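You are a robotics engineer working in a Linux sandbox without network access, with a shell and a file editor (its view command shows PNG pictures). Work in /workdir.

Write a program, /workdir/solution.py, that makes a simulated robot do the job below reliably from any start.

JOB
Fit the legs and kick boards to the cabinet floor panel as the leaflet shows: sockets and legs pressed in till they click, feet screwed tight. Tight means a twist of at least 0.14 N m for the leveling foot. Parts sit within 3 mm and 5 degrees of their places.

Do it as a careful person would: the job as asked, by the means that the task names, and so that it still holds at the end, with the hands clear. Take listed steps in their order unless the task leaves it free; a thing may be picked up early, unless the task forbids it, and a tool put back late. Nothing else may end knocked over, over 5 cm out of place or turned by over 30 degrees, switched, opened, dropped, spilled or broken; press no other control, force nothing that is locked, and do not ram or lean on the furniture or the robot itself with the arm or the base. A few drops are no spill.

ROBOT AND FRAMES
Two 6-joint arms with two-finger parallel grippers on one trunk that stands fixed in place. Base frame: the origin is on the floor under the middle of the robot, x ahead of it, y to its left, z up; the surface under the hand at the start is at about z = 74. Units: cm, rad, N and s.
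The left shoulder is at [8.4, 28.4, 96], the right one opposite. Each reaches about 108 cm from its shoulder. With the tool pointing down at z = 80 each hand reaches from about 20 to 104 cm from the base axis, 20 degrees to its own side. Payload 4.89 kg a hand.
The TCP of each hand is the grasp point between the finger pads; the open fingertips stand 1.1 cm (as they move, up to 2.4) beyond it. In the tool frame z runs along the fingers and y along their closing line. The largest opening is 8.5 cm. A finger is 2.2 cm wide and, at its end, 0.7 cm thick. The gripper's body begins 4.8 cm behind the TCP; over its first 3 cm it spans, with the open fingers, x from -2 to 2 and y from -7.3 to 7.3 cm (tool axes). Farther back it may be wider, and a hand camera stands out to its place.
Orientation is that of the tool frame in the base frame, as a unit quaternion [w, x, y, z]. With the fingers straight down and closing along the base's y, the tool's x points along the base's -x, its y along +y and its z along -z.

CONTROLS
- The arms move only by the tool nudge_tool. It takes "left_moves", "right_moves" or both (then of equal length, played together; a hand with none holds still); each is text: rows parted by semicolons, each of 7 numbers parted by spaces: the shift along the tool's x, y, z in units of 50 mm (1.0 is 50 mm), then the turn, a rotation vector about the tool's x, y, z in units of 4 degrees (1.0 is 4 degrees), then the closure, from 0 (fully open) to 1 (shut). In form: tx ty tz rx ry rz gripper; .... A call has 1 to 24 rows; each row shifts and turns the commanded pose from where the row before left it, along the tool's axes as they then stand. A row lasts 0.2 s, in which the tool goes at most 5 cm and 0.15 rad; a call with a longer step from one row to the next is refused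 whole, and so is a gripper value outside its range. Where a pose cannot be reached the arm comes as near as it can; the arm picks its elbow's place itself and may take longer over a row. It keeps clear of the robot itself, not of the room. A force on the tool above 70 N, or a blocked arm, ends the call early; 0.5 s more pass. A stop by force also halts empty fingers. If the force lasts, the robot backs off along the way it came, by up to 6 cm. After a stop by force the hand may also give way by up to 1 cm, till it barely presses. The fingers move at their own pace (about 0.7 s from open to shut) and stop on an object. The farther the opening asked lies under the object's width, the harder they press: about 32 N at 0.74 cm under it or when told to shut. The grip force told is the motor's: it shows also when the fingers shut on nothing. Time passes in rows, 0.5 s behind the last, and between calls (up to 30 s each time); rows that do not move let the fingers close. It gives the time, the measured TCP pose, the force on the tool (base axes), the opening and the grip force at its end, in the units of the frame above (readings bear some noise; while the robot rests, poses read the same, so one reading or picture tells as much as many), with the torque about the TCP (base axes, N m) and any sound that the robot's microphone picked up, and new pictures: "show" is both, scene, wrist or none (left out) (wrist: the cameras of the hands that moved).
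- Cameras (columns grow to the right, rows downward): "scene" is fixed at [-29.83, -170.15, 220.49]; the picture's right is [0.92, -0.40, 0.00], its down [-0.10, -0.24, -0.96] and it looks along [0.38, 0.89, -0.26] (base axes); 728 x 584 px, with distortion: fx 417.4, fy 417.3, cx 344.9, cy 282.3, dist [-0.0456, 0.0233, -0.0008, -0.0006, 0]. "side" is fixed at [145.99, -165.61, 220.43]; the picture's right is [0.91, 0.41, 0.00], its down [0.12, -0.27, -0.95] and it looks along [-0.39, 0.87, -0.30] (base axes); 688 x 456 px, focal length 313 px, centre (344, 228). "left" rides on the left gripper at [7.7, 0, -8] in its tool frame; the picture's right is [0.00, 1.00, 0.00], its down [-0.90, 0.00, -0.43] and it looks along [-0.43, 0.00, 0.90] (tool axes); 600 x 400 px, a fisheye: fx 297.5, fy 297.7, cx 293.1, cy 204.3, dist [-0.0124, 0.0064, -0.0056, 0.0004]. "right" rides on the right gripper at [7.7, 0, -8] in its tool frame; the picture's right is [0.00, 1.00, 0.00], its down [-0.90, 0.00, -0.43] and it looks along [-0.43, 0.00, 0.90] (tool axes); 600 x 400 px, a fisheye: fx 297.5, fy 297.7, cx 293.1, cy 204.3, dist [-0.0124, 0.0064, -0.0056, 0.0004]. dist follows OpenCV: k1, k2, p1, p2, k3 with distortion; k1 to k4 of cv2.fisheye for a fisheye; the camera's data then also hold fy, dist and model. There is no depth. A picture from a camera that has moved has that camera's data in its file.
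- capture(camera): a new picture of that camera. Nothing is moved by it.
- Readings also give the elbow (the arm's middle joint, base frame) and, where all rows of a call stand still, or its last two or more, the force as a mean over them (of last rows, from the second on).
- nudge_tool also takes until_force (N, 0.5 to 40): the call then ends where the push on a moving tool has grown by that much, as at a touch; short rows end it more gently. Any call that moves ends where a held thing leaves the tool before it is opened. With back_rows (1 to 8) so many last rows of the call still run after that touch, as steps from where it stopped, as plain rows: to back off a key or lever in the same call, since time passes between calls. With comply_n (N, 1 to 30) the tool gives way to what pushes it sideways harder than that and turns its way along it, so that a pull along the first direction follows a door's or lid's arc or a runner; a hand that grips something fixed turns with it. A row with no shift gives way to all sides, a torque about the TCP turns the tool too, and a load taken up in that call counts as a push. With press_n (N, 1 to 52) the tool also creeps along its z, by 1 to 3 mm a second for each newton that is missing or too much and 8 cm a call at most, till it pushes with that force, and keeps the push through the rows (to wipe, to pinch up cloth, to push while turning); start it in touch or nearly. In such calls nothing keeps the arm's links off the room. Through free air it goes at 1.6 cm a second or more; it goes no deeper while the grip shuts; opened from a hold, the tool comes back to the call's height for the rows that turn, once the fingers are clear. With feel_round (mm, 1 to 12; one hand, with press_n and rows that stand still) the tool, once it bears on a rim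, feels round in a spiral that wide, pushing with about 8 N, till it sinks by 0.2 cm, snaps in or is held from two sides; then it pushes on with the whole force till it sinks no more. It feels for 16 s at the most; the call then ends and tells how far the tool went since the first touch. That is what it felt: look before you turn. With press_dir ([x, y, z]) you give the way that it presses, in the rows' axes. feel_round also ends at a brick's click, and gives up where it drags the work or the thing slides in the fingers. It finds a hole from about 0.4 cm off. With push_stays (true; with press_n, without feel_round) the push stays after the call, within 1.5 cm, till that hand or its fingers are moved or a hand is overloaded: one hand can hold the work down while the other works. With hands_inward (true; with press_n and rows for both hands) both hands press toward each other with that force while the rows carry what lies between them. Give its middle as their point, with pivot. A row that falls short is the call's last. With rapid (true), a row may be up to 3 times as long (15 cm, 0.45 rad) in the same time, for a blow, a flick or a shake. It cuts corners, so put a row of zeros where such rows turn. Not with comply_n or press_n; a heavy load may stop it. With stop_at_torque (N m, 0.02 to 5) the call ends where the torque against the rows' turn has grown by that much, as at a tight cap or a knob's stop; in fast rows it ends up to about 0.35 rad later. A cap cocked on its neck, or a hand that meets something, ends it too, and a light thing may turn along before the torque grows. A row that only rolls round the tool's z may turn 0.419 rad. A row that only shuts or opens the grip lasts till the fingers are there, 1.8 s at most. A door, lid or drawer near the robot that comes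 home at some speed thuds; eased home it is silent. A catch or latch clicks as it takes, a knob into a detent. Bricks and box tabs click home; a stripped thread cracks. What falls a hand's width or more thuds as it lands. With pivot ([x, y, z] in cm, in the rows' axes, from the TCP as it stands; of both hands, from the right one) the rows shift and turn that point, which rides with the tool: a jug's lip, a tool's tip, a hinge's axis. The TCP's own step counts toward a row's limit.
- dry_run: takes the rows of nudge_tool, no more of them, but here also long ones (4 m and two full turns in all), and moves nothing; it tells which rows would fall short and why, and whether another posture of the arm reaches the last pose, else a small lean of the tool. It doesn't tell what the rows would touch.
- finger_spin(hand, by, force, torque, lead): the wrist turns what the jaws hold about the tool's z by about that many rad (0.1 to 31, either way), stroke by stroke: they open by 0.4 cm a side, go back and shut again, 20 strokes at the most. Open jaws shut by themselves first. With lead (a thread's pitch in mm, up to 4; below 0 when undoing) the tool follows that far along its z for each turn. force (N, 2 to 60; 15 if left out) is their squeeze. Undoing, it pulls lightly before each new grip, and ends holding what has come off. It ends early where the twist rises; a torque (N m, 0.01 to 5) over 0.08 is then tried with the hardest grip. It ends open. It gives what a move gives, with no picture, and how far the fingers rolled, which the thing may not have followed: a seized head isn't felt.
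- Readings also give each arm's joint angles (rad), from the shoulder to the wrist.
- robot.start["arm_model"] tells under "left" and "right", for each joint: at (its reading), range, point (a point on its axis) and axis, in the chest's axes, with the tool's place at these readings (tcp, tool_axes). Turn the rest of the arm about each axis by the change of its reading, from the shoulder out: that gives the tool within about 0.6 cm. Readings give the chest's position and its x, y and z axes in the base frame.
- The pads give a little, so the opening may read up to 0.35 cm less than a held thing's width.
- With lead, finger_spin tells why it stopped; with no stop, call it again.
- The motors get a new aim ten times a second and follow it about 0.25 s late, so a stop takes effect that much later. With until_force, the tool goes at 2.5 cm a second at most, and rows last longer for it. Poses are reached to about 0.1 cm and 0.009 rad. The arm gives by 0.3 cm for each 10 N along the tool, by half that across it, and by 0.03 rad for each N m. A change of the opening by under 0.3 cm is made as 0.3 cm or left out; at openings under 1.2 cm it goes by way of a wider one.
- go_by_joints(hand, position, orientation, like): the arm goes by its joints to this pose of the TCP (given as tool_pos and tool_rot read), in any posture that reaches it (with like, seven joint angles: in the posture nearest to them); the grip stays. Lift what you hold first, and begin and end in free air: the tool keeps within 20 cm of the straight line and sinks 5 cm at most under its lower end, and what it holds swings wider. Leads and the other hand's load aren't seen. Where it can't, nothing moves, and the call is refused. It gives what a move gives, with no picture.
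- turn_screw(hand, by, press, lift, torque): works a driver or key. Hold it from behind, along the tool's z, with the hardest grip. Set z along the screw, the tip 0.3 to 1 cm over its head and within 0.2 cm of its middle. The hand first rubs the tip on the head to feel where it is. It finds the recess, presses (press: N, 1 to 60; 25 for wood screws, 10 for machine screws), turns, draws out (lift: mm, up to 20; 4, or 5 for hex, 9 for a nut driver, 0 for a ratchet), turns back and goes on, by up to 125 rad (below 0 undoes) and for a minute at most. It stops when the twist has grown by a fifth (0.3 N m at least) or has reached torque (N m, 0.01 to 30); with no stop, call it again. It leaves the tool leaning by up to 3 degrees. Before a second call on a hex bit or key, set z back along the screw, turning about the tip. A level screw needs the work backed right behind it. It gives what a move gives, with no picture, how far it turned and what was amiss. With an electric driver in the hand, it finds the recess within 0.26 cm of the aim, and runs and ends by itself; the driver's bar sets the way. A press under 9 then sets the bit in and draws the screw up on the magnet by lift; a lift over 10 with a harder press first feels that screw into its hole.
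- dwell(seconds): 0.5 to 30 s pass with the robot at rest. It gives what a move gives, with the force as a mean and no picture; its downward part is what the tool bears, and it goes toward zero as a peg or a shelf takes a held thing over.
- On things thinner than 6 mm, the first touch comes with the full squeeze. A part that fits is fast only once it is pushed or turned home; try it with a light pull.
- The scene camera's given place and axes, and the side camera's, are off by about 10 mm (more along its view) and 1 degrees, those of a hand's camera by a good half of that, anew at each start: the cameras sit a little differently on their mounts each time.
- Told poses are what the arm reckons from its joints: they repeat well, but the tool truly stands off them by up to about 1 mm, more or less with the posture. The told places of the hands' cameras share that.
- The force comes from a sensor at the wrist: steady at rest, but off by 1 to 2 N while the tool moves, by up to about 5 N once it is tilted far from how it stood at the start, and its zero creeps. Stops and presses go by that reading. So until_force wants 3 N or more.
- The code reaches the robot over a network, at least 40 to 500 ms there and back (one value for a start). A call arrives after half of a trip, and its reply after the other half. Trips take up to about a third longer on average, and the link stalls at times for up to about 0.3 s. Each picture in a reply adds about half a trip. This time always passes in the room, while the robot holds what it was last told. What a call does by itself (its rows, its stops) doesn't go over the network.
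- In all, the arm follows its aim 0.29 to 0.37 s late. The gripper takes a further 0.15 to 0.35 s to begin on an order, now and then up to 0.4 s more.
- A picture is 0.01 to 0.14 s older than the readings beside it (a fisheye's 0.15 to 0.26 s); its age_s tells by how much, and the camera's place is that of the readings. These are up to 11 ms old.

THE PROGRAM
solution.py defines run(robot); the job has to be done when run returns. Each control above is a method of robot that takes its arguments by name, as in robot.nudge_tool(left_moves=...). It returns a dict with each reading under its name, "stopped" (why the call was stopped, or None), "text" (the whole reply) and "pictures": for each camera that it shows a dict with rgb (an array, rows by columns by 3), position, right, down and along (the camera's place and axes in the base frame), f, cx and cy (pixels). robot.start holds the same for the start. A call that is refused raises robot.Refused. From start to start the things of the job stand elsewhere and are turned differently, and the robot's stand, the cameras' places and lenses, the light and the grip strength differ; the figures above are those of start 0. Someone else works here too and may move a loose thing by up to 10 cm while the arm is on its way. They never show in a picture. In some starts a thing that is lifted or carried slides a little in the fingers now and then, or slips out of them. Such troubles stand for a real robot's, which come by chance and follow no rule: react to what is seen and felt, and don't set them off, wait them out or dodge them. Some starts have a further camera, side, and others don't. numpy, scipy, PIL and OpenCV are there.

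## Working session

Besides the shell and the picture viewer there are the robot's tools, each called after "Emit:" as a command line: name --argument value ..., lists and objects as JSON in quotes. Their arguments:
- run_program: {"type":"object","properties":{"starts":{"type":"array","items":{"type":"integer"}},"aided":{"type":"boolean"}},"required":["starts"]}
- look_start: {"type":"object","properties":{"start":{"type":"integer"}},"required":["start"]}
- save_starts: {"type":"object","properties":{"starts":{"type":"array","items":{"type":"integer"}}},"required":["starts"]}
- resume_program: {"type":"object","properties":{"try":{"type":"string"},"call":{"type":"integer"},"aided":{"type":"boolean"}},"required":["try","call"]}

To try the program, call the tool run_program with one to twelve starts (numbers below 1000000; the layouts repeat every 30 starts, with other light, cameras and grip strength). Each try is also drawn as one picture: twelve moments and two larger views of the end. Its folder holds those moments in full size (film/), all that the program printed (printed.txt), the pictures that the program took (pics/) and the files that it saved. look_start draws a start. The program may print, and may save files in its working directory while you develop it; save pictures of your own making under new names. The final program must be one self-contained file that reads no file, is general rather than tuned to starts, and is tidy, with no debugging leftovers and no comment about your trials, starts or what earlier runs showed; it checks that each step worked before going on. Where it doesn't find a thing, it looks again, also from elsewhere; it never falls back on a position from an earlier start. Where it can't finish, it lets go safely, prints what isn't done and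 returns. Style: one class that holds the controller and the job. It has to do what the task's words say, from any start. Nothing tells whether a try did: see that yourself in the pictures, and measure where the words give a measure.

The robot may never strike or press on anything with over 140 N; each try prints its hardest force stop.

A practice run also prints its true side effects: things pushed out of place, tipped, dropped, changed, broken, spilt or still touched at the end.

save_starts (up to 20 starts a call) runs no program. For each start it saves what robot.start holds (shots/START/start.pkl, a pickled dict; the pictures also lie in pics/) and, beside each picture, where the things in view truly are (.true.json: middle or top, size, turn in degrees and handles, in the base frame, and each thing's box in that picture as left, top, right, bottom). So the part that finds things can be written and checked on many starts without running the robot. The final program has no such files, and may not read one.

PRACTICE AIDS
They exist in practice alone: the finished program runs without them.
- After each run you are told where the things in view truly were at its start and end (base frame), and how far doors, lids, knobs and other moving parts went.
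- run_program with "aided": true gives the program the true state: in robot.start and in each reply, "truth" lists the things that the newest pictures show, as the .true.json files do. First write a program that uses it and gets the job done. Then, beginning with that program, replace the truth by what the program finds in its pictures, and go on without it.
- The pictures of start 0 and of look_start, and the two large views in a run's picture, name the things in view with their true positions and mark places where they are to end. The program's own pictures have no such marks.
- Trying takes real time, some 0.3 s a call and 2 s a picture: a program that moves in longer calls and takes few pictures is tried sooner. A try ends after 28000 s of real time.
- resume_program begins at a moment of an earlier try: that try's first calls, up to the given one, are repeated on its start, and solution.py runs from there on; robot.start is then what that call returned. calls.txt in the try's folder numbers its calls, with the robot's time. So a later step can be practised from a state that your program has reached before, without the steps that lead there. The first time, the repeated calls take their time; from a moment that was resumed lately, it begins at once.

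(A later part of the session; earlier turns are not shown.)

Emit:
run_program --starts '[33,35,37,42,45,48,56,58]' --aided true

```text
start 33: the program ran to its end; ended at 1056 s after 352 calls; force stops 0; side effects: none; picture: runs/016_start33/film.png
truly, at the start (base frame, cm): cabinet floor panel middle [83.3, -7.9, 74.9], turned -93.0 degrees; front kick board middle [82.0, -39.4, 79.3], turned 0.0 degrees; side kick board middle [82.3, -48.2, 79.3], turned 0.0 degrees; corner connector middle [102.6, -28.7, 75.5], turned -88.0 degrees; leg socket middle [65.9, 16.5, 76.1], turned 173.0 degrees; cabinet leg middle [64.3, -33.4, 76.1], turned -118.0 degrees; leveling foot middle [82.3, 22.7, 76.5], turned -92.0 degrees; leg socket middle [82.0, 14.2, 77.1], turned -92.0 degrees; cabinet leg middle [76.4, -30.3, 79.4], turned -90.0 degrees; leveling foot middle [92.3, 22.4, 76.5], turned -92.0 degrees; leg socket middle [92.0, 13.9, 77.1], turned -92.0 degrees; cabinet leg middle [71.4, -29.0, 76.8], turned 22.0 degrees; leveling foot middle [72.5, 31.5, 76.5], turned -92.0 degrees; leg socket middle [72.3, 23.0, 77.1], turned -92.0 degrees; cabinet leg middle [88.8, -30.3, 79.4], turned -90.0 degrees; leveling foot middle [82.5, 31.2, 76.5], turned -92.0 degrees
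truly, at the end (base frame, cm): cabinet floor panel middle [83.5, -7.8, 74.9], turned -93.0 degrees; front kick board middle [73.9, -5.9, 79.9], turned -93.0 degrees; side kick board middle [84.2, -18.6, 79.9], turned -4.0 degrees; corner connector middle [102.6, -28.7, 75.5], turned -88.0 degrees; leg socket middle [74.5, -16.8, 76.5], turned 142.0 degrees; cabinet leg middle [75.5, 2.1, 80.5], turned -131.0 degrees; leveling foot middle [82.3, 22.7, 76.5], turned -92.0 degrees; leg socket middle [92.5, 1.2, 76.5], turned -95.0 degrees; cabinet leg middle [91.4, -17.7, 80.5], turned -75.0 degrees; leveling foot middle [92.3, 22.4, 76.5], turned -92.0 degrees; leg socket middle [75.5, 2.1, 76.5], turned -104.0 degrees; cabinet leg middle [74.5, -16.8, 80.5], turned -75.0 degrees; leveling foot middle [72.5, 31.5, 76.5], turned -92.0 degrees; leg socket middle [91.4, -17.7, 76.5], turned -120.0 degrees; cabinet leg middle [92.5, 1.2, 80.5], turned -75.0 degrees; leveling foot middle [82.5, 31.2, 76.5], turned -92.0 degrees
Trouble: no connector can be gripped where it lies.
Trouble: no connector can be gripped where it lies.
Trouble: no connector can be gripped where it lies.
Trouble: no connector can be gripped where it lies.
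Trouble: no connector can be gripped where it lies.
Trouble: no connector can be gripped where it lies.
Traceback (most recent call last):
  File "<string>", line 106, in dev_run
  File "g_job.py", line 722, in do_job
  File "<string>", line 94, in work
KeyboardInterrupt: too many troubles

start 35: the program ran to its end; ended at 1877 s after 745 calls; force stops 0; side effects: none; picture: runs/016_start35/film.png
truly, at the start (base frame, cm): cabinet floor panel middle [83.3, 2.0, 74.9], turned -89.0 degrees; front kick board middle [75.4, -31.0, 79.3], turned 6.0 degrees; side kick board middle [76.6, -39.7, 79.3], turned 6.0 degrees; corner connector middle [89.5, -21.0, 79.3], turned -44.0 degrees; leg socket middle [67.2, 23.2, 77.1], turned -90.0 degrees; cabinet leg middle [60.1, -20.8, 76.8], turned -103.0 degrees; leveling foot middle [77.2, 31.7, 76.5], turned -90.0 degrees; leg socket middle [77.2, 23.2, 77.1], turned -90.0 degrees; cabinet leg middle [69.2, -20.7, 76.8], turned -75.0 degrees; leveling foot middle [87.2, 31.7, 76.5], turned -90.0 degrees; leg socket middle [87.2, 23.2, 77.1], turned -90.0 degrees; cabinet leg middle [75.1, -21.9, 79.4], turned -84.0 degrees; leveling foot middle [60.3, 39.9, 75.9], turned 145.0 degrees; leg socket middle [67.2, 31.7, 77.1], turned -90.0 degrees; cabinet leg middle [81.4, -19.7, 76.8], turned -117.0 degrees; leveling foot middle [77.2, 40.2, 76.5], turned -90.0 degrees
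truly, at the end (base frame, cm): cabinet floor panel middle [83.4, 1.4, 74.9], turned -89.0 degrees; front kick board middle [73.7, 2.6, 79.9], turned -88.0 degrees; side kick board middle [85.0, -9.2, 79.9], turned 1.0 degrees; corner connector middle [72.0, -11.4, 79.9], turned -89.0 degrees; leg socket middle [92.1, -7.9, 76.5], turned -123.0 degrees; cabinet leg middle [74.7, 10.7, 80.5], turned 36.0 degrees; leveling foot middle [92.1, -7.9, 84.8], turned -123.0 degrees; leg socket middle [75.1, -8.3, 76.5], turned -107.0 degrees; cabinet leg middle [92.1, -7.9, 80.5], turned 95.0 degrees; leveling foot middle [75.1, -8.3, 84.8], turned -119.0 degrees; leg socket middle [74.7, 10.7, 76.5], turned -108.0 degrees; cabinet leg middle [91.7, 11.1, 80.5], turned -57.0 degrees; leveling foot middle [74.7, 10.7, 84.8], turned 120.0 degrees; leg socket middle [91.7, 11.1, 76.5], turned -103.0 degrees; cabinet leg middle [75.1, -8.3, 80.5], turned -44.0 degrees; leveling foot middle [91.7, 11.1, 84.8], turned -114.0 degrees
Trouble: the leg is not where it was.
Trouble: the connector is not home.
Trouble: the connector is not home.
Trouble: the connector is not home.
Trouble: no foot can be gripped where it lies.

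start 37: the program ran to its end; ended at 1391 s after 564 calls; force stops 0; side effects: none; picture: runs/016_start37/film.png
truly, at the start (base frame, cm): cabinet floor panel middle [79.7, -8.4, 74.9], turned -89.0 degrees; front kick board middle [75.6, -41.0, 79.3], turned -5.0 degrees; side kick board middle [85.4, -55.3, 79.3], turned 162.0 degrees; corner connector middle [89.6, -33.0, 79.3], turned -95.0 degrees; leg socket middle [64.4, 12.7, 77.1], turned -90.0 degrees; cabinet leg middle [59.0, -26.1, 75.6], turned 180.0 degrees; leveling foot middle [74.5, 21.1, 76.5], turned -90.0 degrees; leg socket middle [74.4, 12.6, 77.1], turned -90.0 degrees; cabinet leg middle [67.7, -33.7, 76.8], turned -121.0 degrees; leveling foot middle [84.5, 21.0, 76.5], turned -90.0 degrees; leg socket middle [84.4, 12.5, 77.1], turned -90.0 degrees; cabinet leg middle [71.6, -28.6, 76.8], turned -130.0 degrees; leveling foot middle [64.6, 29.7, 76.5], turned -90.0 degrees; leg socket middle [64.5, 21.2, 77.1], turned -90.0 degrees; cabinet leg middle [78.3, -33.7, 76.8], turned -17.0 degrees; leveling foot middle [74.6, 29.6, 76.5], turned -90.0 degrees
truly, at the end (base frame, cm): cabinet floor panel middle [79.2, -8.6, 74.9], turned -88.0 degrees; front kick board middle [69.4, -7.6, 79.9], turned -88.0 degrees; side kick board middle [80.8, -19.3, 79.9], turned 1.0 degrees; corner connector middle [67.8, -21.7, 79.9], turned -88.0 degrees; leg socket middle [87.4, 1.1, 76.5], turned -107.0 degrees; cabinet leg middle [70.4, 0.6, 80.5], turned -135.0 degrees; leveling foot middle [88.0, -17.9, 84.8], turned -123.0 degrees; leg socket middle [71.0, -18.4, 76.5], turned -104.0 degrees; cabinet leg middle [71.0, -18.4, 80.5], turned 162.0 degrees; leveling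 foot middle [87.4, 1.1, 84.8], turned -107.0 degrees; leg socket middle [70.4, 0.6, 76.5], turned -103.0 degrees; cabinet leg middle [87.4, 1.1, 80.5], turned -99.0 degrees; leveling foot middle [70.4, 0.6, 84.8], turned -132.0 degrees; leg socket middle [88.0, -17.9, 76.5], turned -123.0 degrees; cabinet leg middle [88.0, -17.9, 80.5], turned -107.0 degrees; leveling foot middle [71.0, -18.4, 84.8], turned -121.0 degrees

start 42: the program ran to its end; ended at 974 s after 337 calls; force stops 0; side effects: none; picture: runs/016_start42/film.png
truly, at the start (base frame, cm): cabinet floor panel middle [78.7, -8.8, 74.9], turned -90.0 degrees; front kick board middle [77.0, -39.4, 79.3], turned 0.0 degrees; side kick board middle [77.3, -48.2, 79.3], turned 0.0 degrees; corner connector middle [96.6, -31.0, 76.3], turned -106.0 degrees; leg socket middle [65.7, 12.7, 77.1], turned -85.0 degrees; cabinet leg middle [62.4, -27.5, 76.8], turned 141.0 degrees; leveling foot middle [74.9, 22.1, 76.5], turned -85.0 degrees; leg socket middle [75.6, 13.6, 77.1], turned -85.0 degrees; cabinet leg middle [69.5, -26.8, 76.8], turned 106.0 degrees; leveling foot middle [84.8, 23.0, 76.5], turned -85.0 degrees; leg socket middle [85.6, 14.5, 77.1], turned -85.0 degrees; cabinet leg middle [77.6, -30.3, 79.4], turned -90.0 degrees; leveling foot middle [64.1, 29.7, 76.5], turned -85.0 degrees; leg socket middle [64.9, 21.2, 77.1], turned -85.0 degrees; cabinet leg middle [85.5, -27.8, 76.8], turned -108.0 degrees; leveling foot middle [74.1, 30.6, 76.5], turned -85.0 degrees
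truly, at the end (base frame, cm): cabinet floor panel middle [78.8, -8.7, 74.9], turned -90.0 degrees; front kick board middle [77.0, -39.4, 79.3], turned 0.0 degrees; side kick board middle [77.3, -48.2, 79.3], turned 0.0 degrees; corner connector middle [96.6, -31.0, 76.3], turned -106.0 degrees; leg socket middle [87.4, 0.7, 76.5], turned -105.0 degrees; cabinet leg middle [87.3, -18.3, 80.5], turned 176.0 degrees; leveling foot middle [74.9, 22.1, 76.5], turned -85.0 degrees; leg socket middle [70.3, -18.2, 76.5], turned -104.0 degrees; cabinet leg middle [69.4, -25.3, 75.6], turned 90.0 degrees; leveling foot middle [84.8, 23.0, 76.5], turned -85.0 degrees; leg socket middle [70.4, 0.8, 76.5], turned -86.0 degrees; cabinet leg middle [87.4, 0.7, 80.5], turned -71.0 degrees; leveling foot middle [64.1, 29.7, 76.5], turned -85.0 degrees; leg socket middle [87.3, -18.3, 76.5], turned -121.0 degrees; cabinet leg middle [70.4, 0.8, 80.5], turned -61.0 degrees; leveling foot middle [74.1, 30.6, 76.5], turned -85.0 degrees
Trouble: the leg is not where it was.
Trouble: the leg lies badly in the fingers.
Trouble: no leg can be gripped where it lies.
Trouble: no leg can be gripped where it lies.
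Trouble: no leg can be gripped where it lies.
Trouble: no leg can be gripped where it lies.
Traceback (most recent call last):
  File "<string>", line 106, in dev_run
  File "g_job.py", line 722, in do_job
  File "<string>", line 94, in work
KeyboardInterrupt: too many troubles

start 45: the program ran to its end; ended at 1442 s after 593 calls; force stops 0; side effects: none; picture: runs/016_start45/film.png
truly, at the start (base frame, cm): cabinet floor panel middle [88.7, -13.8, 74.9], turned -90.0 degrees; front kick board middle [85.8, -46.3, 79.3], turned -6.0 degrees; side kick board middle [85.2, -55.1, 79.3], turned -6.0 degrees; corner connector middle [99.4, -36.4, 79.3], turned 165.0 degrees; leg socket middle [75.0, 7.3, 77.1], turned -89.0 degrees; cabinet leg middle [76.2, -37.7, 76.8], turned 74.0 degrees; leveling foot middle [84.9, 16.0, 76.5], turned -89.0 degrees; leg socket middle [85.0, 7.5, 77.1], turned -89.0 degrees; cabinet leg middle [81.2, -36.7, 79.4], turned -96.0 degrees; leveling foot middle [94.9, 16.2, 76.5], turned -89.0 degrees; leg socket middle [95.0, 7.7, 77.1], turned -89.0 degrees; cabinet leg middle [86.4, -35.6, 76.8], turned 108.0 degrees; leveling foot middle [74.7, 24.3, 76.5], turned -89.0 degrees; leg socket middle [74.9, 15.8, 77.1], turned -89.0 degrees; cabinet leg middle [93.5, -38.0, 79.4], turned -96.0 degrees; leveling foot middle [84.7, 24.5, 76.5], turned -89.0 degrees
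truly, at the end (base frame, cm): cabinet floor panel middle [88.1, -13.7, 74.9], turned -91.0 degrees; front kick board middle [78.5, -12.3, 79.9], turned -91.0 degrees; side kick board middle [89.3, -24.4, 79.9], turned -1.0 degrees; corner connector middle [76.2, -26.4, 79.9], turned -90.0 degrees; leg socket middle [96.8, -4.4, 76.5], turned -103.0 degrees; cabinet leg middle [79.4, -23.1, 80.5], turned 108.0 degrees; leveling foot middle [96.8, -4.4, 84.8], turned -93.0 degrees; leg socket middle [79.4, -23.1, 76.5], turned -118.0 degrees; cabinet leg middle [96.8, -4.4, 80.5], turned -74.0 degrees; leveling foot middle [79.8, -4.1, 84.8], turned -108.0 degrees; leg socket middle [79.8, -4.1, 76.5], turned -99.0 degrees; cabinet leg middle [79.8, -4.1, 80.5], turned 177.0 degrees; leveling foot middle [96.4, -23.4, 84.8], turned -117.0 degrees; leg socket middle [96.4, -23.4, 76.5], turned -123.0 degrees; cabinet leg middle [96.4, -23.4, 80.5], turned -102.0 degrees; leveling foot middle [79.4, -23.1, 84.8], turned -123.0 degrees

start 48: the program ran to its end; ended at 2450 s after 868 calls; force stops 0; side effects: none; picture: runs/016_start48/film.png
truly, at the start (base frame, cm): cabinet floor panel middle [83.7, -8.8, 74.9], turned -90.0 degrees; front kick board middle [80.8, -39.6, 79.3], turned -3.0 degrees; side kick board middle [80.6, -48.4, 79.3], turned -3.0 degrees; corner connector middle [100.8, -31.5, 78.2], turned -68.0 degrees; leg socket middle [71.9, 15.4, 77.1], turned -96.0 degrees; cabinet leg middle [68.9, -32.5, 76.8], turned 7.0 degrees; leveling foot middle [82.7, 22.9, 76.5], turned -96.0 degrees; leg socket middle [81.9, 14.5, 77.1], turned -96.0 degrees; cabinet leg middle [75.6, -30.2, 79.4], turned -93.0 degrees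; leveling foot middle [92.6, 21.9, 76.5], turned -96.0 degrees; leg socket middle [91.8, 13.5, 77.1], turned -96.0 degrees; cabinet leg middle [83.5, -31.4, 76.8], turned -156.0 degrees; leveling foot middle [66.6, 27.7, 75.7], turned 30.0 degrees; leg socket middle [64.9, 19.0, 76.0], turned 89.0 degrees; cabinet leg middle [91.4, -27.7, 76.8], turned 64.0 degrees; leveling foot middle [83.5, 31.4, 76.5], turned -96.0 degrees
truly, at the end (base frame, cm): cabinet floor panel middle [83.3, -8.1, 74.9], turned -92.0 degrees; front kick board middle [73.7, -6.3, 79.9], turned -92.0 degrees; side kick board middle [84.1, -18.8, 79.9], turned -2.0 degrees; corner connector middle [71.1, -20.4, 79.9], turned -91.0 degrees; leg socket middle [92.2, 1.1, 76.5], turned -145.0 degrees; cabinet leg middle [91.4, -17.9, 80.5], turned -95.0 degrees; leveling foot middle [92.2, 1.1, 84.8], turned -114.0 degrees; leg socket middle [74.4, -17.2, 76.5], turned -109.0 degrees; cabinet leg middle [92.2, 1.1, 80.5], turned -79.0 degrees; leveling foot middle [75.2, 1.8, 84.8], turned -109.0 degrees; leg socket middle [75.2, 1.8, 76.5], turned -109.0 degrees; cabinet leg middle [75.2, 1.8, 80.5], turned -111.0 degrees; leveling foot middle [91.4, -17.9, 84.8], turned -82.0 degrees; leg socket middle [91.4, -17.9, 76.5], turned 45.0 degrees; cabinet leg middle [74.4, -17.2, 80.5], turned -38.0 degrees; leveling foot middle [74.4, -17.2, 84.8], turned -139.0 degrees
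Trouble: no connector is found.
Trouble: no connector is found.
Trouble: the connector does not enter its place.
Trouble: the connector is not home.

start 56: the program ran to its end; ended at 998 s after 326 calls; force stops 0; side effects: none; picture: runs/016_start56/film.png
truly, at the start (base frame, cm): cabinet floor panel middle [80.3, -9.0, 74.9], turned -90.0 degrees; front kick board middle [74.5, -39.5, 79.3], turned 2.0 degrees; side kick board middle [81.1, -59.6, 75.7], turned -171.0 degrees; corner connector middle [88.7, -28.1, 79.3], turned 164.0 degrees; leg socket middle [66.5, 12.2, 77.1], turned -86.0 degrees; cabinet leg middle [78.5, -46.2, 76.8], turned -100.0 degrees; leveling foot middle [75.9, 21.3, 76.5], turned -86.0 degrees; leg socket middle [76.4, 12.9, 77.1], turned -86.0 degrees; cabinet leg middle [75.4, -31.9, 76.8], turned 160.0 degrees; leveling foot middle [85.9, 22.0, 76.5], turned -86.0 degrees; leg socket middle [86.4, 13.5, 77.1], turned -86.0 degrees; cabinet leg middle [64.2, -25.6, 75.6], turned 90.0 degrees; leveling foot middle [65.4, 29.2, 76.5], turned -86.0 degrees; leg socket middle [65.9, 20.7, 77.1], turned -86.0 degrees; cabinet leg middle [81.0, -30.2, 79.4], turned -88.0 degrees; leveling foot middle [75.4, 29.8, 76.5], turned -86.0 degrees
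truly, at the end (base frame, cm): cabinet floor panel middle [80.4, -8.9, 74.9], turned -90.0 degrees; front kick board middle [74.5, -39.5, 79.3], turned 2.0 degrees; side kick board middle [81.1, -59.6, 75.7], turned -171.0 degrees; corner connector middle [88.7, -28.1, 79.3], turned 164.0 degrees; leg socket middle [88.9, 0.5, 76.5], turned -105.0 degrees; cabinet leg middle [78.6, -46.3, 76.8], turned -100.0 degrees; leveling foot middle [75.9, 21.3, 76.5], turned -86.0 degrees; leg socket middle [71.8, -18.4, 76.5], turned -100.0 degrees; cabinet leg middle [88.8, -18.5, 80.5], turned 141.0 degrees; leveling foot middle [85.9, 22.0, 76.5], turned -86.0 degrees; leg socket middle [71.9, 0.6, 76.5], turned -89.0 degrees; cabinet leg middle [71.9, 0.6, 80.5], turned -172.0 degrees; leveling foot middle [65.4, 29.2, 76.5], turned -86.0 degrees; leg socket middle [88.8, -18.5, 76.5], turned -120.0 degrees; cabinet leg middle [88.9, 0.5, 80.5], turned -72.0 degrees; leveling foot middle [75.4, 29.8, 76.5], turned -86.0 degrees
Trouble: the leg is not in the fingers.
Trouble: no leg can be gripped where it lies.
Trouble: no leg can be gripped where it lies.
Trouble: no leg can be gripped where it lies.
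Trouble: no leg can be gripped where it lies.
Trouble: no leg can be gripped where it lies.
Traceback (most recent call last):
  File "<string>", line 106, in dev_run
  File "g_job.py", line 722, in do_job
  File "<string>", line 94, in work
KeyboardInterrupt: too many troubles

start 58: the program ran to its end; ended at 897 s after 298 calls; force stops 0; side effects: none; picture: runs/016_start58/film.png
truly, at the start (base frame, cm): cabinet floor panel middle [77.3, 2.5, 74.9], turned -180.0 degrees; front kick board middle [75.9, -30.2, 79.3], turned -7.0 degrees; side kick board middle [75.1, -39.0, 79.3], turned -7.0 degrees; corner connector middle [99.6, -28.1, 75.3], turned -87.0 degrees; leg socket middle [68.0, 22.4, 77.1], turned -90.0 degrees; cabinet leg middle [62.4, -20.2, 76.8], turned 27.0 degrees; leveling foot middle [78.0, 31.0, 76.5], turned -90.0 degrees; leg socket middle [78.0, 22.5, 77.1], turned -90.0 degrees; cabinet leg middle [84.9, -24.0, 76.8], turned 85.0 degrees; leveling foot middle [88.0, 31.0, 76.5], turned -90.0 degrees; leg socket middle [88.0, 22.5, 77.1], turned -90.0 degrees; cabinet leg middle [73.4, -13.4, 75.6], turned 87.0 degrees; leveling foot middle [68.0, 39.4, 76.5], turned -90.0 degrees; leg socket middle [68.0, 30.9, 77.1], turned -90.0 degrees; cabinet leg middle [85.1, -14.9, 75.6], turned 63.0 degrees; leveling foot middle [78.0, 39.5, 76.5], turned -90.0 degrees
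truly, at the end (base frame, cm): cabinet floor panel middle [77.4, 2.5, 74.9], turned -180.0 degrees; front kick board middle [75.9, -30.2, 79.3], turned -7.0 degrees; side kick board middle [75.1, -39.0, 79.3], turned -7.0 degrees; corner connector middle [99.6, -28.1, 75.3], turned -87.0 degrees; leg socket middle [86.9, -6.0, 76.5], turned -69.0 degrees; cabinet leg middle [86.9, -6.0, 80.5], turned 155.0 degrees; leveling foot middle [78.0, 31.0, 76.5], turned -90.0 degrees; leg socket middle [67.9, 11.0, 76.5], turned -96.0 degrees; cabinet leg middle [67.9, 11.0, 80.5], turned 180.0 degrees; leveling foot middle [88.0, 31.0, 76.5], turned -90.0 degrees; leg socket middle [86.9, 11.0, 76.5], turned -100.0 degrees; cabinet leg middle [73.4, -13.4, 75.6], turned 87.0 degrees; leveling foot middle [68.0, 39.4, 76.5], turned -90.0 degrees; leg socket middle [67.9, -6.0, 76.5], turned -117.0 degrees; cabinet leg middle [86.9, 11.0, 80.5], turned -100.0 degrees; leveling foot middle [78.0, 39.5, 76.5], turned -90.0 degrees
Trouble: no leg can be gripped where it lies.
Trouble: no leg can be gripped where it lies.
Trouble: no leg can be gripped where it lies.
Trouble: no leg can be gripped where it lies.
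Trouble: no leg can be gripped where it lies.
Trouble: no leg can be gripped where it lies.
Traceback (most recent call last):
  File "<string>", line 106, in dev_run
  File "g_job.py", line 722, in do_job
  File "<string>", line 94, in work
KeyboardInterrupt: too many troubles
```

```bash
cd /workdir; f(){ echo "## $1"; sed -n "/^\[ *$2 /,\$p" runs/016_start$1/log.txt | grep -E 'TROUBLE|plan |inspect|take|enter False|=====|part |pop|STOP|LOST|held d|missing|  +(leg|connector)' | cut -c1-220 | head -n $3; }; grep -n '===== connector' runs/016_start33/log.txt | head -1; grep -E '^\[ *[0-9]{2} .*   (leg|connector)' runs/016_start33/log.txt; echo; grep -E 'TROUBLE|plan .* leg|inspect|take|pop|STOP|LOST|held d|missing|  +(leg)' runs/016_start42/log.txt | sed -n '14,50p' | cut -c1-220; echo; grep -E 'TROUBLE|plan .* leg|inspect|take|pop|STOP|LOST|held d|missing|  +(leg)' runs/016_start56/log.txt | sed -n '14,45p' | cut -c1-220
```

```text
141:[ 258  677.4    90] ===== connector [-12.3 -13.3]
[  19   39.3    41]       leg [ 64.31 -33.42  76.1 ] tilt 77.0 az 1.6 0.71
[  19   39.3    41]       leg [ 71.45 -29.09  76.79] tilt 89.9 az 112.4 0.7
[  19   39.3    41]       connector [102.62 -29.33  76.1 ] tilt 89.9 az 2.2 0.57
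[  19   39.3    41]       leg [ 88.84 -30.39  79.48] tilt 0.1 az -173.2 0.45
[  19   39.3    41]       leg [ 76.42 -30.39  79.47] tilt 0.1 az -56.3 0.44

[ 108  306.3    81] plan right leg [ 77.63 -30.33  79.46] tilt 0.0 az -93.6 cost 0.2 final True open 5.2 lean 10->10 cam [ 2.34 -8.75  9.42] tcp [ 0.02 -0.08  2.88] goal [87.28  0.75 80.5 ] (0.1s)
[ 113  318.0    81] take [ 77.61 -30.25  79.48] tilt 0.4 az -93.9 moved [0.08 0.49] score [0.74] gap 3.12 25.3 F [-0.3 -0.3  0.8] | truth d [ 0.01 -0.05 -0.02] yaw -90.0 tilt 0
[ 116  324.2    81]   held d [-0.04  0.09 -0.04] [ 0.58 -0.02 -0.04] score 0.62 0.61 | truth d [0.09 0.04 0.03] yaw -71.0 tilt 1
[ 126  348.9    84] plan right leg [ 62.43 -27.44  76.78] tilt 90.0 az -128.6 cost 5.8 final True open 5.2 lean 30->60 cam [-11.81  -0.     0.33] tcp [-1.03 -0.    3.  ] goal [ 87.22 -18.24  80.54] (1.9s)
[ 131  363.0    86] inspect leg [ 62.38 -27.49  76.89] tilt 90.2 az -129.1 0.7 moved [0.13 0.54] | truth d [-0.02  0.01  0.09] yaw 141.0 tilt 90
[ 131  363.0    87] plan right leg [ 62.38 -27.49  76.89] tilt 90.2 az -129.1 cost 5.6 final True open 5.2 lean 33->60 cam [-11.74   3.15   0.53] tcp [-1.33  0.36  3.2 ] goal [ 87.22 -18.24  80.54] (1.6s)
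[ 137  380.8    87] take [ 62.38 -27.53  76.9 ] tilt 89.4 az -128.7 moved [0.04 0.9 ] score [0.78] gap 3.12 26.1 F [-1.3 -0.3  0.5] | truth d [-0.02 -0.03  0.1 ] yaw 141.0 tilt 90
[ 142  391.8    88]   held d [-0.14  0.06  0.13] [-0.48 -1.01  0.12] score 0.75 0.75 | truth d [ 0.07 -0.01  0.13] yaw 176.0 tilt 1
[ 153  419.9    88] plan right leg [ 69.51 -26.76  76.78] tilt 87.1 az -154.2 cost 5.1 final True open 5.2 lean 37->50 cam [-11.99   0.     0.51] tcp [-0.91  0.    1.27] goal [70.47  0.91 80.55] (0.4s)
[ 158  432.3    91] inspect leg [ 69.37 -25.29  75.58] tilt 90.0 az 179.3 0.75 moved [ 1.9  26.72] | truth d [-0.03  0.01 -0.02] yaw 90.0 tilt 91
[ 158  432.3    92] plan right leg [ 85.52 -27.7   76.81] tilt 90.0 az -15.9 cost 6.9 final True open 5.2 lean 25->70 cam [-11.25  -3.01  -3.46] tcp [-1.44 -0.39  1.04] goal [70.47  0.91 80.55] (1.1s)
[ 164  454.4    94] inspect leg [ 85.52 -27.7   76.86] tilt 88.6 az -16.2 0.75 moved [0.05 1.4 ] | truth d [0.02 0.1  0.06] yaw -108.0 tilt 90
[ 164  454.4    95] plan right leg [ 85.52 -27.7   76.86] tilt 88.6 az -16.2 cost 6.5 final True open 5.2 lean 24->70 cam [-11.25  -3.01  -3.46] tcp [-1.44 -0.39  1.04] goal [70.47  0.91 80.55] (0.9s)
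[ 166  461.1    95] take [ 85.52 -27.7   76.86] tilt 88.6 az -16.2 moved [0. 0.] score [0.18] gap 5.12 0.0 F [-0.2  0.2  1. ] | truth d [8.72 1.9  0.06] yaw 41.0 tilt 90
[ 166  461.1    95] TROUBLE the leg is not where it was
[ 184  501.4   163]       leg [ 69.38 -25.22  75.62] tilt 90.0 az 179.6 0.74
[ 184  501.4   163]       leg [ 76.88 -29.6   76.8 ] tilt 90.0 az 131.1 0.71
[ 184  501.4   163] missing {}
[ 184  501.4   163] plan right leg [ 76.88 -29.6   76.8 ] tilt 90.0 az 131.1 cost 4.7 final True open 5.2 lean 40->50 cam [-11.99   0.     2.41] tcp [-0.91  0.    3.17] goal [70.42  0.83 80.51] (0.5s)
[ 189  545.1   166] inspect leg [ 76.82 -29.54  76.8 ] tilt 89.9 az -48.9 0.7 moved [  0.09 179.92] | truth d [0.02 0.06 0.  ] yaw 41.0 tilt 90
[ 189  545.1   166] plan right leg [ 76.82 -29.54  76.8 ] tilt 89.9 az -48.9 cost 5.2 final True open 5.2 lean 30->60 cam [-11.81   0.     0.33] tcp [-1.03  0.    3.  ] goal [70.42  0.83 80.51] (0.4s)
[ 195  563.6   166] take [ 76.92 -29.64  76.82] tilt 88.7 az -48.6 moved [0.15 1.25] score [0.78] gap 3.12 25.9 F [ 0.3 -0.2  1.2] | truth d [ 0.02 -0.04  0.02] yaw 42.0 tilt 90
[ 199  573.1   167]   held d [0. 0. 0.] [0. 0. 0.] score 0.26 0.28 | truth d [-5.31  1.39 -2.14] yaw 76.0 tilt 89
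[ 199  573.1   167] TROUBLE the leg lies badly in the fingers
[ 208  596.8   171]   held d [0. 0. 0.] [0. 0. 0.] score 0.02 0.21 | truth d [0.06 6.61 2.32] yaw -5.0 tilt 80
[ 210  600.2   171]   row STOP err [1.82 0.08] r p [78.84 -7.67 79.99] F [-0.7  0.1  1.5] T [-0.05 -0.08 -0.03] gap 2.95 in row 3 (right hand): force; 's line, as far along as the too
[ 229  644.4   242]       leg [ 78.65 -11.48  77.37] tilt 89.9 az 89.4 0.75
[ 229  644.4   242]       leg [ 69.4  -25.24  75.63] tilt 90.0 az -179.9 0.73
[ 229  644.4   242] missing {}
[ 229  644.4   242] plan right leg [ 78.65 -11.48  77.37] tilt 89.9 az 89.4 cost 5.1 final True open 5.2 lean 30->60 cam [-11.81   0.     0.33] tcp [-1.03  0.    3.  ] goal [70.42  0.83 80.52] (0.2s)
[ 235  692.6   244] inspect leg [ 78.58 -11.5   77.42] tilt 89.9 az 89.0 0.76 moved [0.09 0.33] | truth d [-0.02  0.    0.02] yaw -1.0 tilt 90
[ 235  692.6   245] plan right leg [ 78.58 -11.5   77.42] tilt 89.9 az 89.0 cost 5.0 final True open 5.2 lean 30->60 cam [-11.81  -0.     0.33] tcp [-1.03 -0.    3.  ] goal [70.42  0.83 80.52] (0.3s)
[ 240  706.6   245] take [ 78.6  -11.35  77.45] tilt 89.5 az 89.0 moved [0.15 0.37] score [0.83] gap 3.12 25.8 F [0.9 0.1 1.4] | truth d [-0.    0.25  0.05] yaw -1.0 tilt 90
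[ 244  715.4   245]   held d [0.01 0.08 0.06] [-0.    2.07 -0.06] score 0.58 0.59 | truth d [-0.07 -0.01  0.15] yaw -61.0 tilt 1
[ 252  729.0   245]   held d [0.03 0.   0.04] [-0.07  0.6  -0.01] score 0.59 0.59 | truth d [-0.07  0.01  0.15] yaw -61.0 tilt 2
[ 261  744.4   246]   held d [0.   0.02 0.01] [-0.14 -0.22  0.03] score 0.63 0.63 | truth d [0.01 0.01 0.17] yaw -61.0 tilt 2
[ 287  797.5   253] TROUBLE no leg can be gripped where it lies

[ 103  306.5    82] plan right leg [ 81.01 -30.16  79.47] tilt 0.2 az -121.0 cost 0.3 final True open 5.2 lean 10->10 cam [ 6.4  -6.4   9.42] tcp [ 0.06 -0.06  2.88] goal [88.79  0.49 80.58] (0.1s)
[ 108  318.1    82] take [ 80.94 -30.22  79.49] tilt 0.8 az -121.3 moved [0.1  0.67] score [0.66] gap 3.12 34.8 F [0.  0.3 0.6] | truth d [-0.06 -0.02  0.09] yaw -88.0 tilt 0
[ 111  324.3    82]   held d [-0.04 -0.05  0.01] [ 0.22  0.2  -0.01] score 0.62 0.62 | truth d [-0.03 -0.08 -0.  ] yaw -72.0 tilt 1
[ 118  345.4    90] plan right leg [ 75.47 -31.92  76.83] tilt 90.0 az -110.4 cost 8.6 final False open 5.2 lean 0->0 cam [-9.19  0.    8.2 ] tcp [-1.19  0.    0.5 ] goal [80.35 -5.05 77.37] (6.8s)
[ 123  364.6    92] inspect leg [ 75.47 -31.92  76.8 ] tilt 90.0 az -110.2 0.75 moved [0.03 0.18] | truth d [ 0.07 -0.02  0.  ] yaw 160.0 tilt 90
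[ 123  364.6   100] plan right leg [ 75.47 -31.92  76.8 ] tilt 90.0 az -110.2 cost 8.6 final False open 5.2 lean 0->0 cam [-9.19 -0.   -7.2 ] tcp [-1.19  0.    0.5 ] goal [80.35 -5.05 77.37] (8.1s)
[ 128  385.7   100] take [ 75.45 -31.89  76.84] tilt 91.3 az -110.4 moved [0.06 1.29] score [0.71] gap 3.16 34.4 F [0.2 0.3 0.7] | truth d [0.05 0.01 0.04] yaw 159.0 tilt 90
[ 131  391.7   100]   held d [ 0.09 -0.01 -0.08] [ 0.01  0.27 -0.09] score 0.73 0.73 | truth d [-0.06  0.08  0.16] yaw 139.0 tilt 89
[ 133  397.2   100]   row STOP err [0.53 0.29] r p [80.36 -5.69 78.7 ] F [0.3 0.2 1.1] T [-0.02  0.01  0.01] gap 3.16 in row 13 (right hand): force; 's line, as far along as the to
[ 135  401.8   102] plan right leg [80.35 -5.05 77.37] tilt 90.3 az -89.9 cost 4.6 final True open 5.2 lean 40->50 cam [-11.99  -0.     2.41] tcp [-0.91  0.    3.17] goal [ 88.88 -18.54  80.43] (1.4s)
[ 141  419.5   104] inspect leg [79.84 -5.15 77.4 ] tilt 89.9 az -89.5 0.75 moved [0.52 0.53] | truth d [ 0.04  0.05 -0.  ] yaw -180.0 tilt 90
[ 141  419.5   104] plan right leg [79.84 -5.15 77.4 ] tilt 89.9 az -89.5 cost 4.6 final True open 5.2 lean 40->50 cam [-11.99  -0.     2.41] tcp [-0.91  0.    3.17] goal [ 88.88 -18.54  80.43] (0.2s)
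[ 146  434.2   104] take [79.84 -5.13 77.44] tilt 90.5 az -89.6 moved [0.04 0.56] score [0.67] gap 3.2 34.9 F [0.  0.1 0.2] | truth d [ 0.04 -0.03  0.04] yaw 180.0 tilt 90
[ 150  442.9   105]   held d [-0.   -0.09  0.05] [-0.27 -0.94  0.11] score 0.81 0.82 | truth d [ 0.05 -0.05  0.03] yaw 141.0 tilt 1
[ 160  468.8   110] plan right leg [ 64.19 -25.56  75.61] tilt 89.9 az 1.1 cost 9.2 final False open 5.2 lean 15->0 cam [-9.26  2.48 -7.2 ] tcp [-1.54  0.41  0.5 ] goal [ 74.42 -30.88  76.77] (5.5s)
[ 166  492.2   113] inspect leg [ 64.23 -25.52  75.6 ] tilt 90.0 az 0.5 0.68 moved [0.06 0.65] | truth d [ 0.03  0.08 -0.  ] yaw 90.0 tilt 90
[ 166  492.2   119] plan right leg [ 64.23 -25.52  75.6 ] tilt 90.0 az 0.5 cost 9.1 final False open 5.2 lean 15->0 cam [-9.26  2.48 -7.2 ] tcp [-1.54  0.41  0.5 ] goal [ 74.42 -30.88  76.77] (6.7s)
[ 171  512.5   120] take [ 64.14 -25.55  75.61] tilt 89.0 az 0.7 moved [0.09 1.05] score [0.78] gap 3.2 34.7 F [ 0.4  0.3 -0.1] | truth d [-0.06  0.05  0.01] yaw 91.0 tilt 90
[ 172  514.4   120]   LOST r p [ 64.6  -25.21  80.36] F [0.3 0.1 0.5] T [ 0.01  0.03 -0.03] gap 1.68 in row 6 (right hand): the held thing left the tool; the comma
[ 172  514.4   120] TROUBLE the leg is not in the fingers
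[ 190  556.0   189]       leg [ 78.56 -46.26  76.81] tilt 90.0 az 170.1 0.75
[ 190  556.0   189]       leg [ 64.12 -25.58  75.59] tilt 90.0 az 1.0 0.71
[ 190  556.0   189] missing {}
[ 190  556.0   195] plan right leg [ 64.12 -25.58  75.59] tilt 90.0 az 1.0 cost 9.2 final False open 5.2 lean 15->0 cam [-9.26  2.48 -7.2 ] tcp [-1.54  0.41  0.5 ] goal [ 74.42 -30.97  76.78] (6.0s)
[ 195  600.0   197] inspect leg [ 64.14 -25.56  75.59] tilt 90.0 az 0.7 0.63 moved [0.03 0.27] | truth d [ 0.04  0.04 -0.01] yaw 91.0 tilt 90
[ 195  600.0   204] plan right leg [ 64.14 -25.56  75.59] tilt 90.0 az 0.7 cost 9.1 final False open 5.2 lean 15->0 cam [-9.26  2.48 -7.2 ] tcp [-1.54  0.41  0.5 ] goal [ 74.42 -30.97  76.78] (6.8s)
[ 200  620.2   204] take [ 64.08 -25.59  75.64] tilt 91.4 az 0.5 moved [0.08 1.41] score [0.67] gap 3.16 35.4 F [0.5 0.1 0.9] | truth d [-0.02  0.11  0.04] yaw 91.0 tilt 90
[ 203  625.5   205]   held d [ 0.06 -0.16 -0.  ] [ 0.03 -0.03 -0.07] score 0.73 0.73 | truth d [-0.04 -0.06  0.12] yaw 93.0 tilt 89
[ 205  630.6   205]   row STOP err [0.51 0.18] r p [ 75.06 -30.9   78.6 ] F [0.6 0.5 1.5] T [-0.05  0.06  0.02] gap 3.16 in row 11 (right hand): force; 's line, as far along as the to
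[ 207  635.2   205] plan right leg [ 74.42 -30.97  76.78] tilt 90.0 az 1.9 cost 5.4 final True open 5.2 lean 30->60 cam [-11.41   3.06  -1.57] tcp [-1.    0.27  1.1 ] goal [71.91  0.57 80.56] (0.3s)
[ 213  650.9   207] inspect leg [ 74.54 -31.48  76.8 ] tilt 90.0 az 2.2 0.74 moved [ 0.52 15.09] | truth d [0.04 0.02 0.  ] yaw 92.0 tilt 90
[ 213  650.9   207] plan right leg [ 74.54 -31.48  76.8 ] tilt 90.0 az 2.2 cost 5.3 final True open 5.2 lean 30->60 cam [-11.81   0.    -1.57] tcp [-1.03  0.    1.1 ] goal [71.91  0.57 80.56] (0.2s)
```

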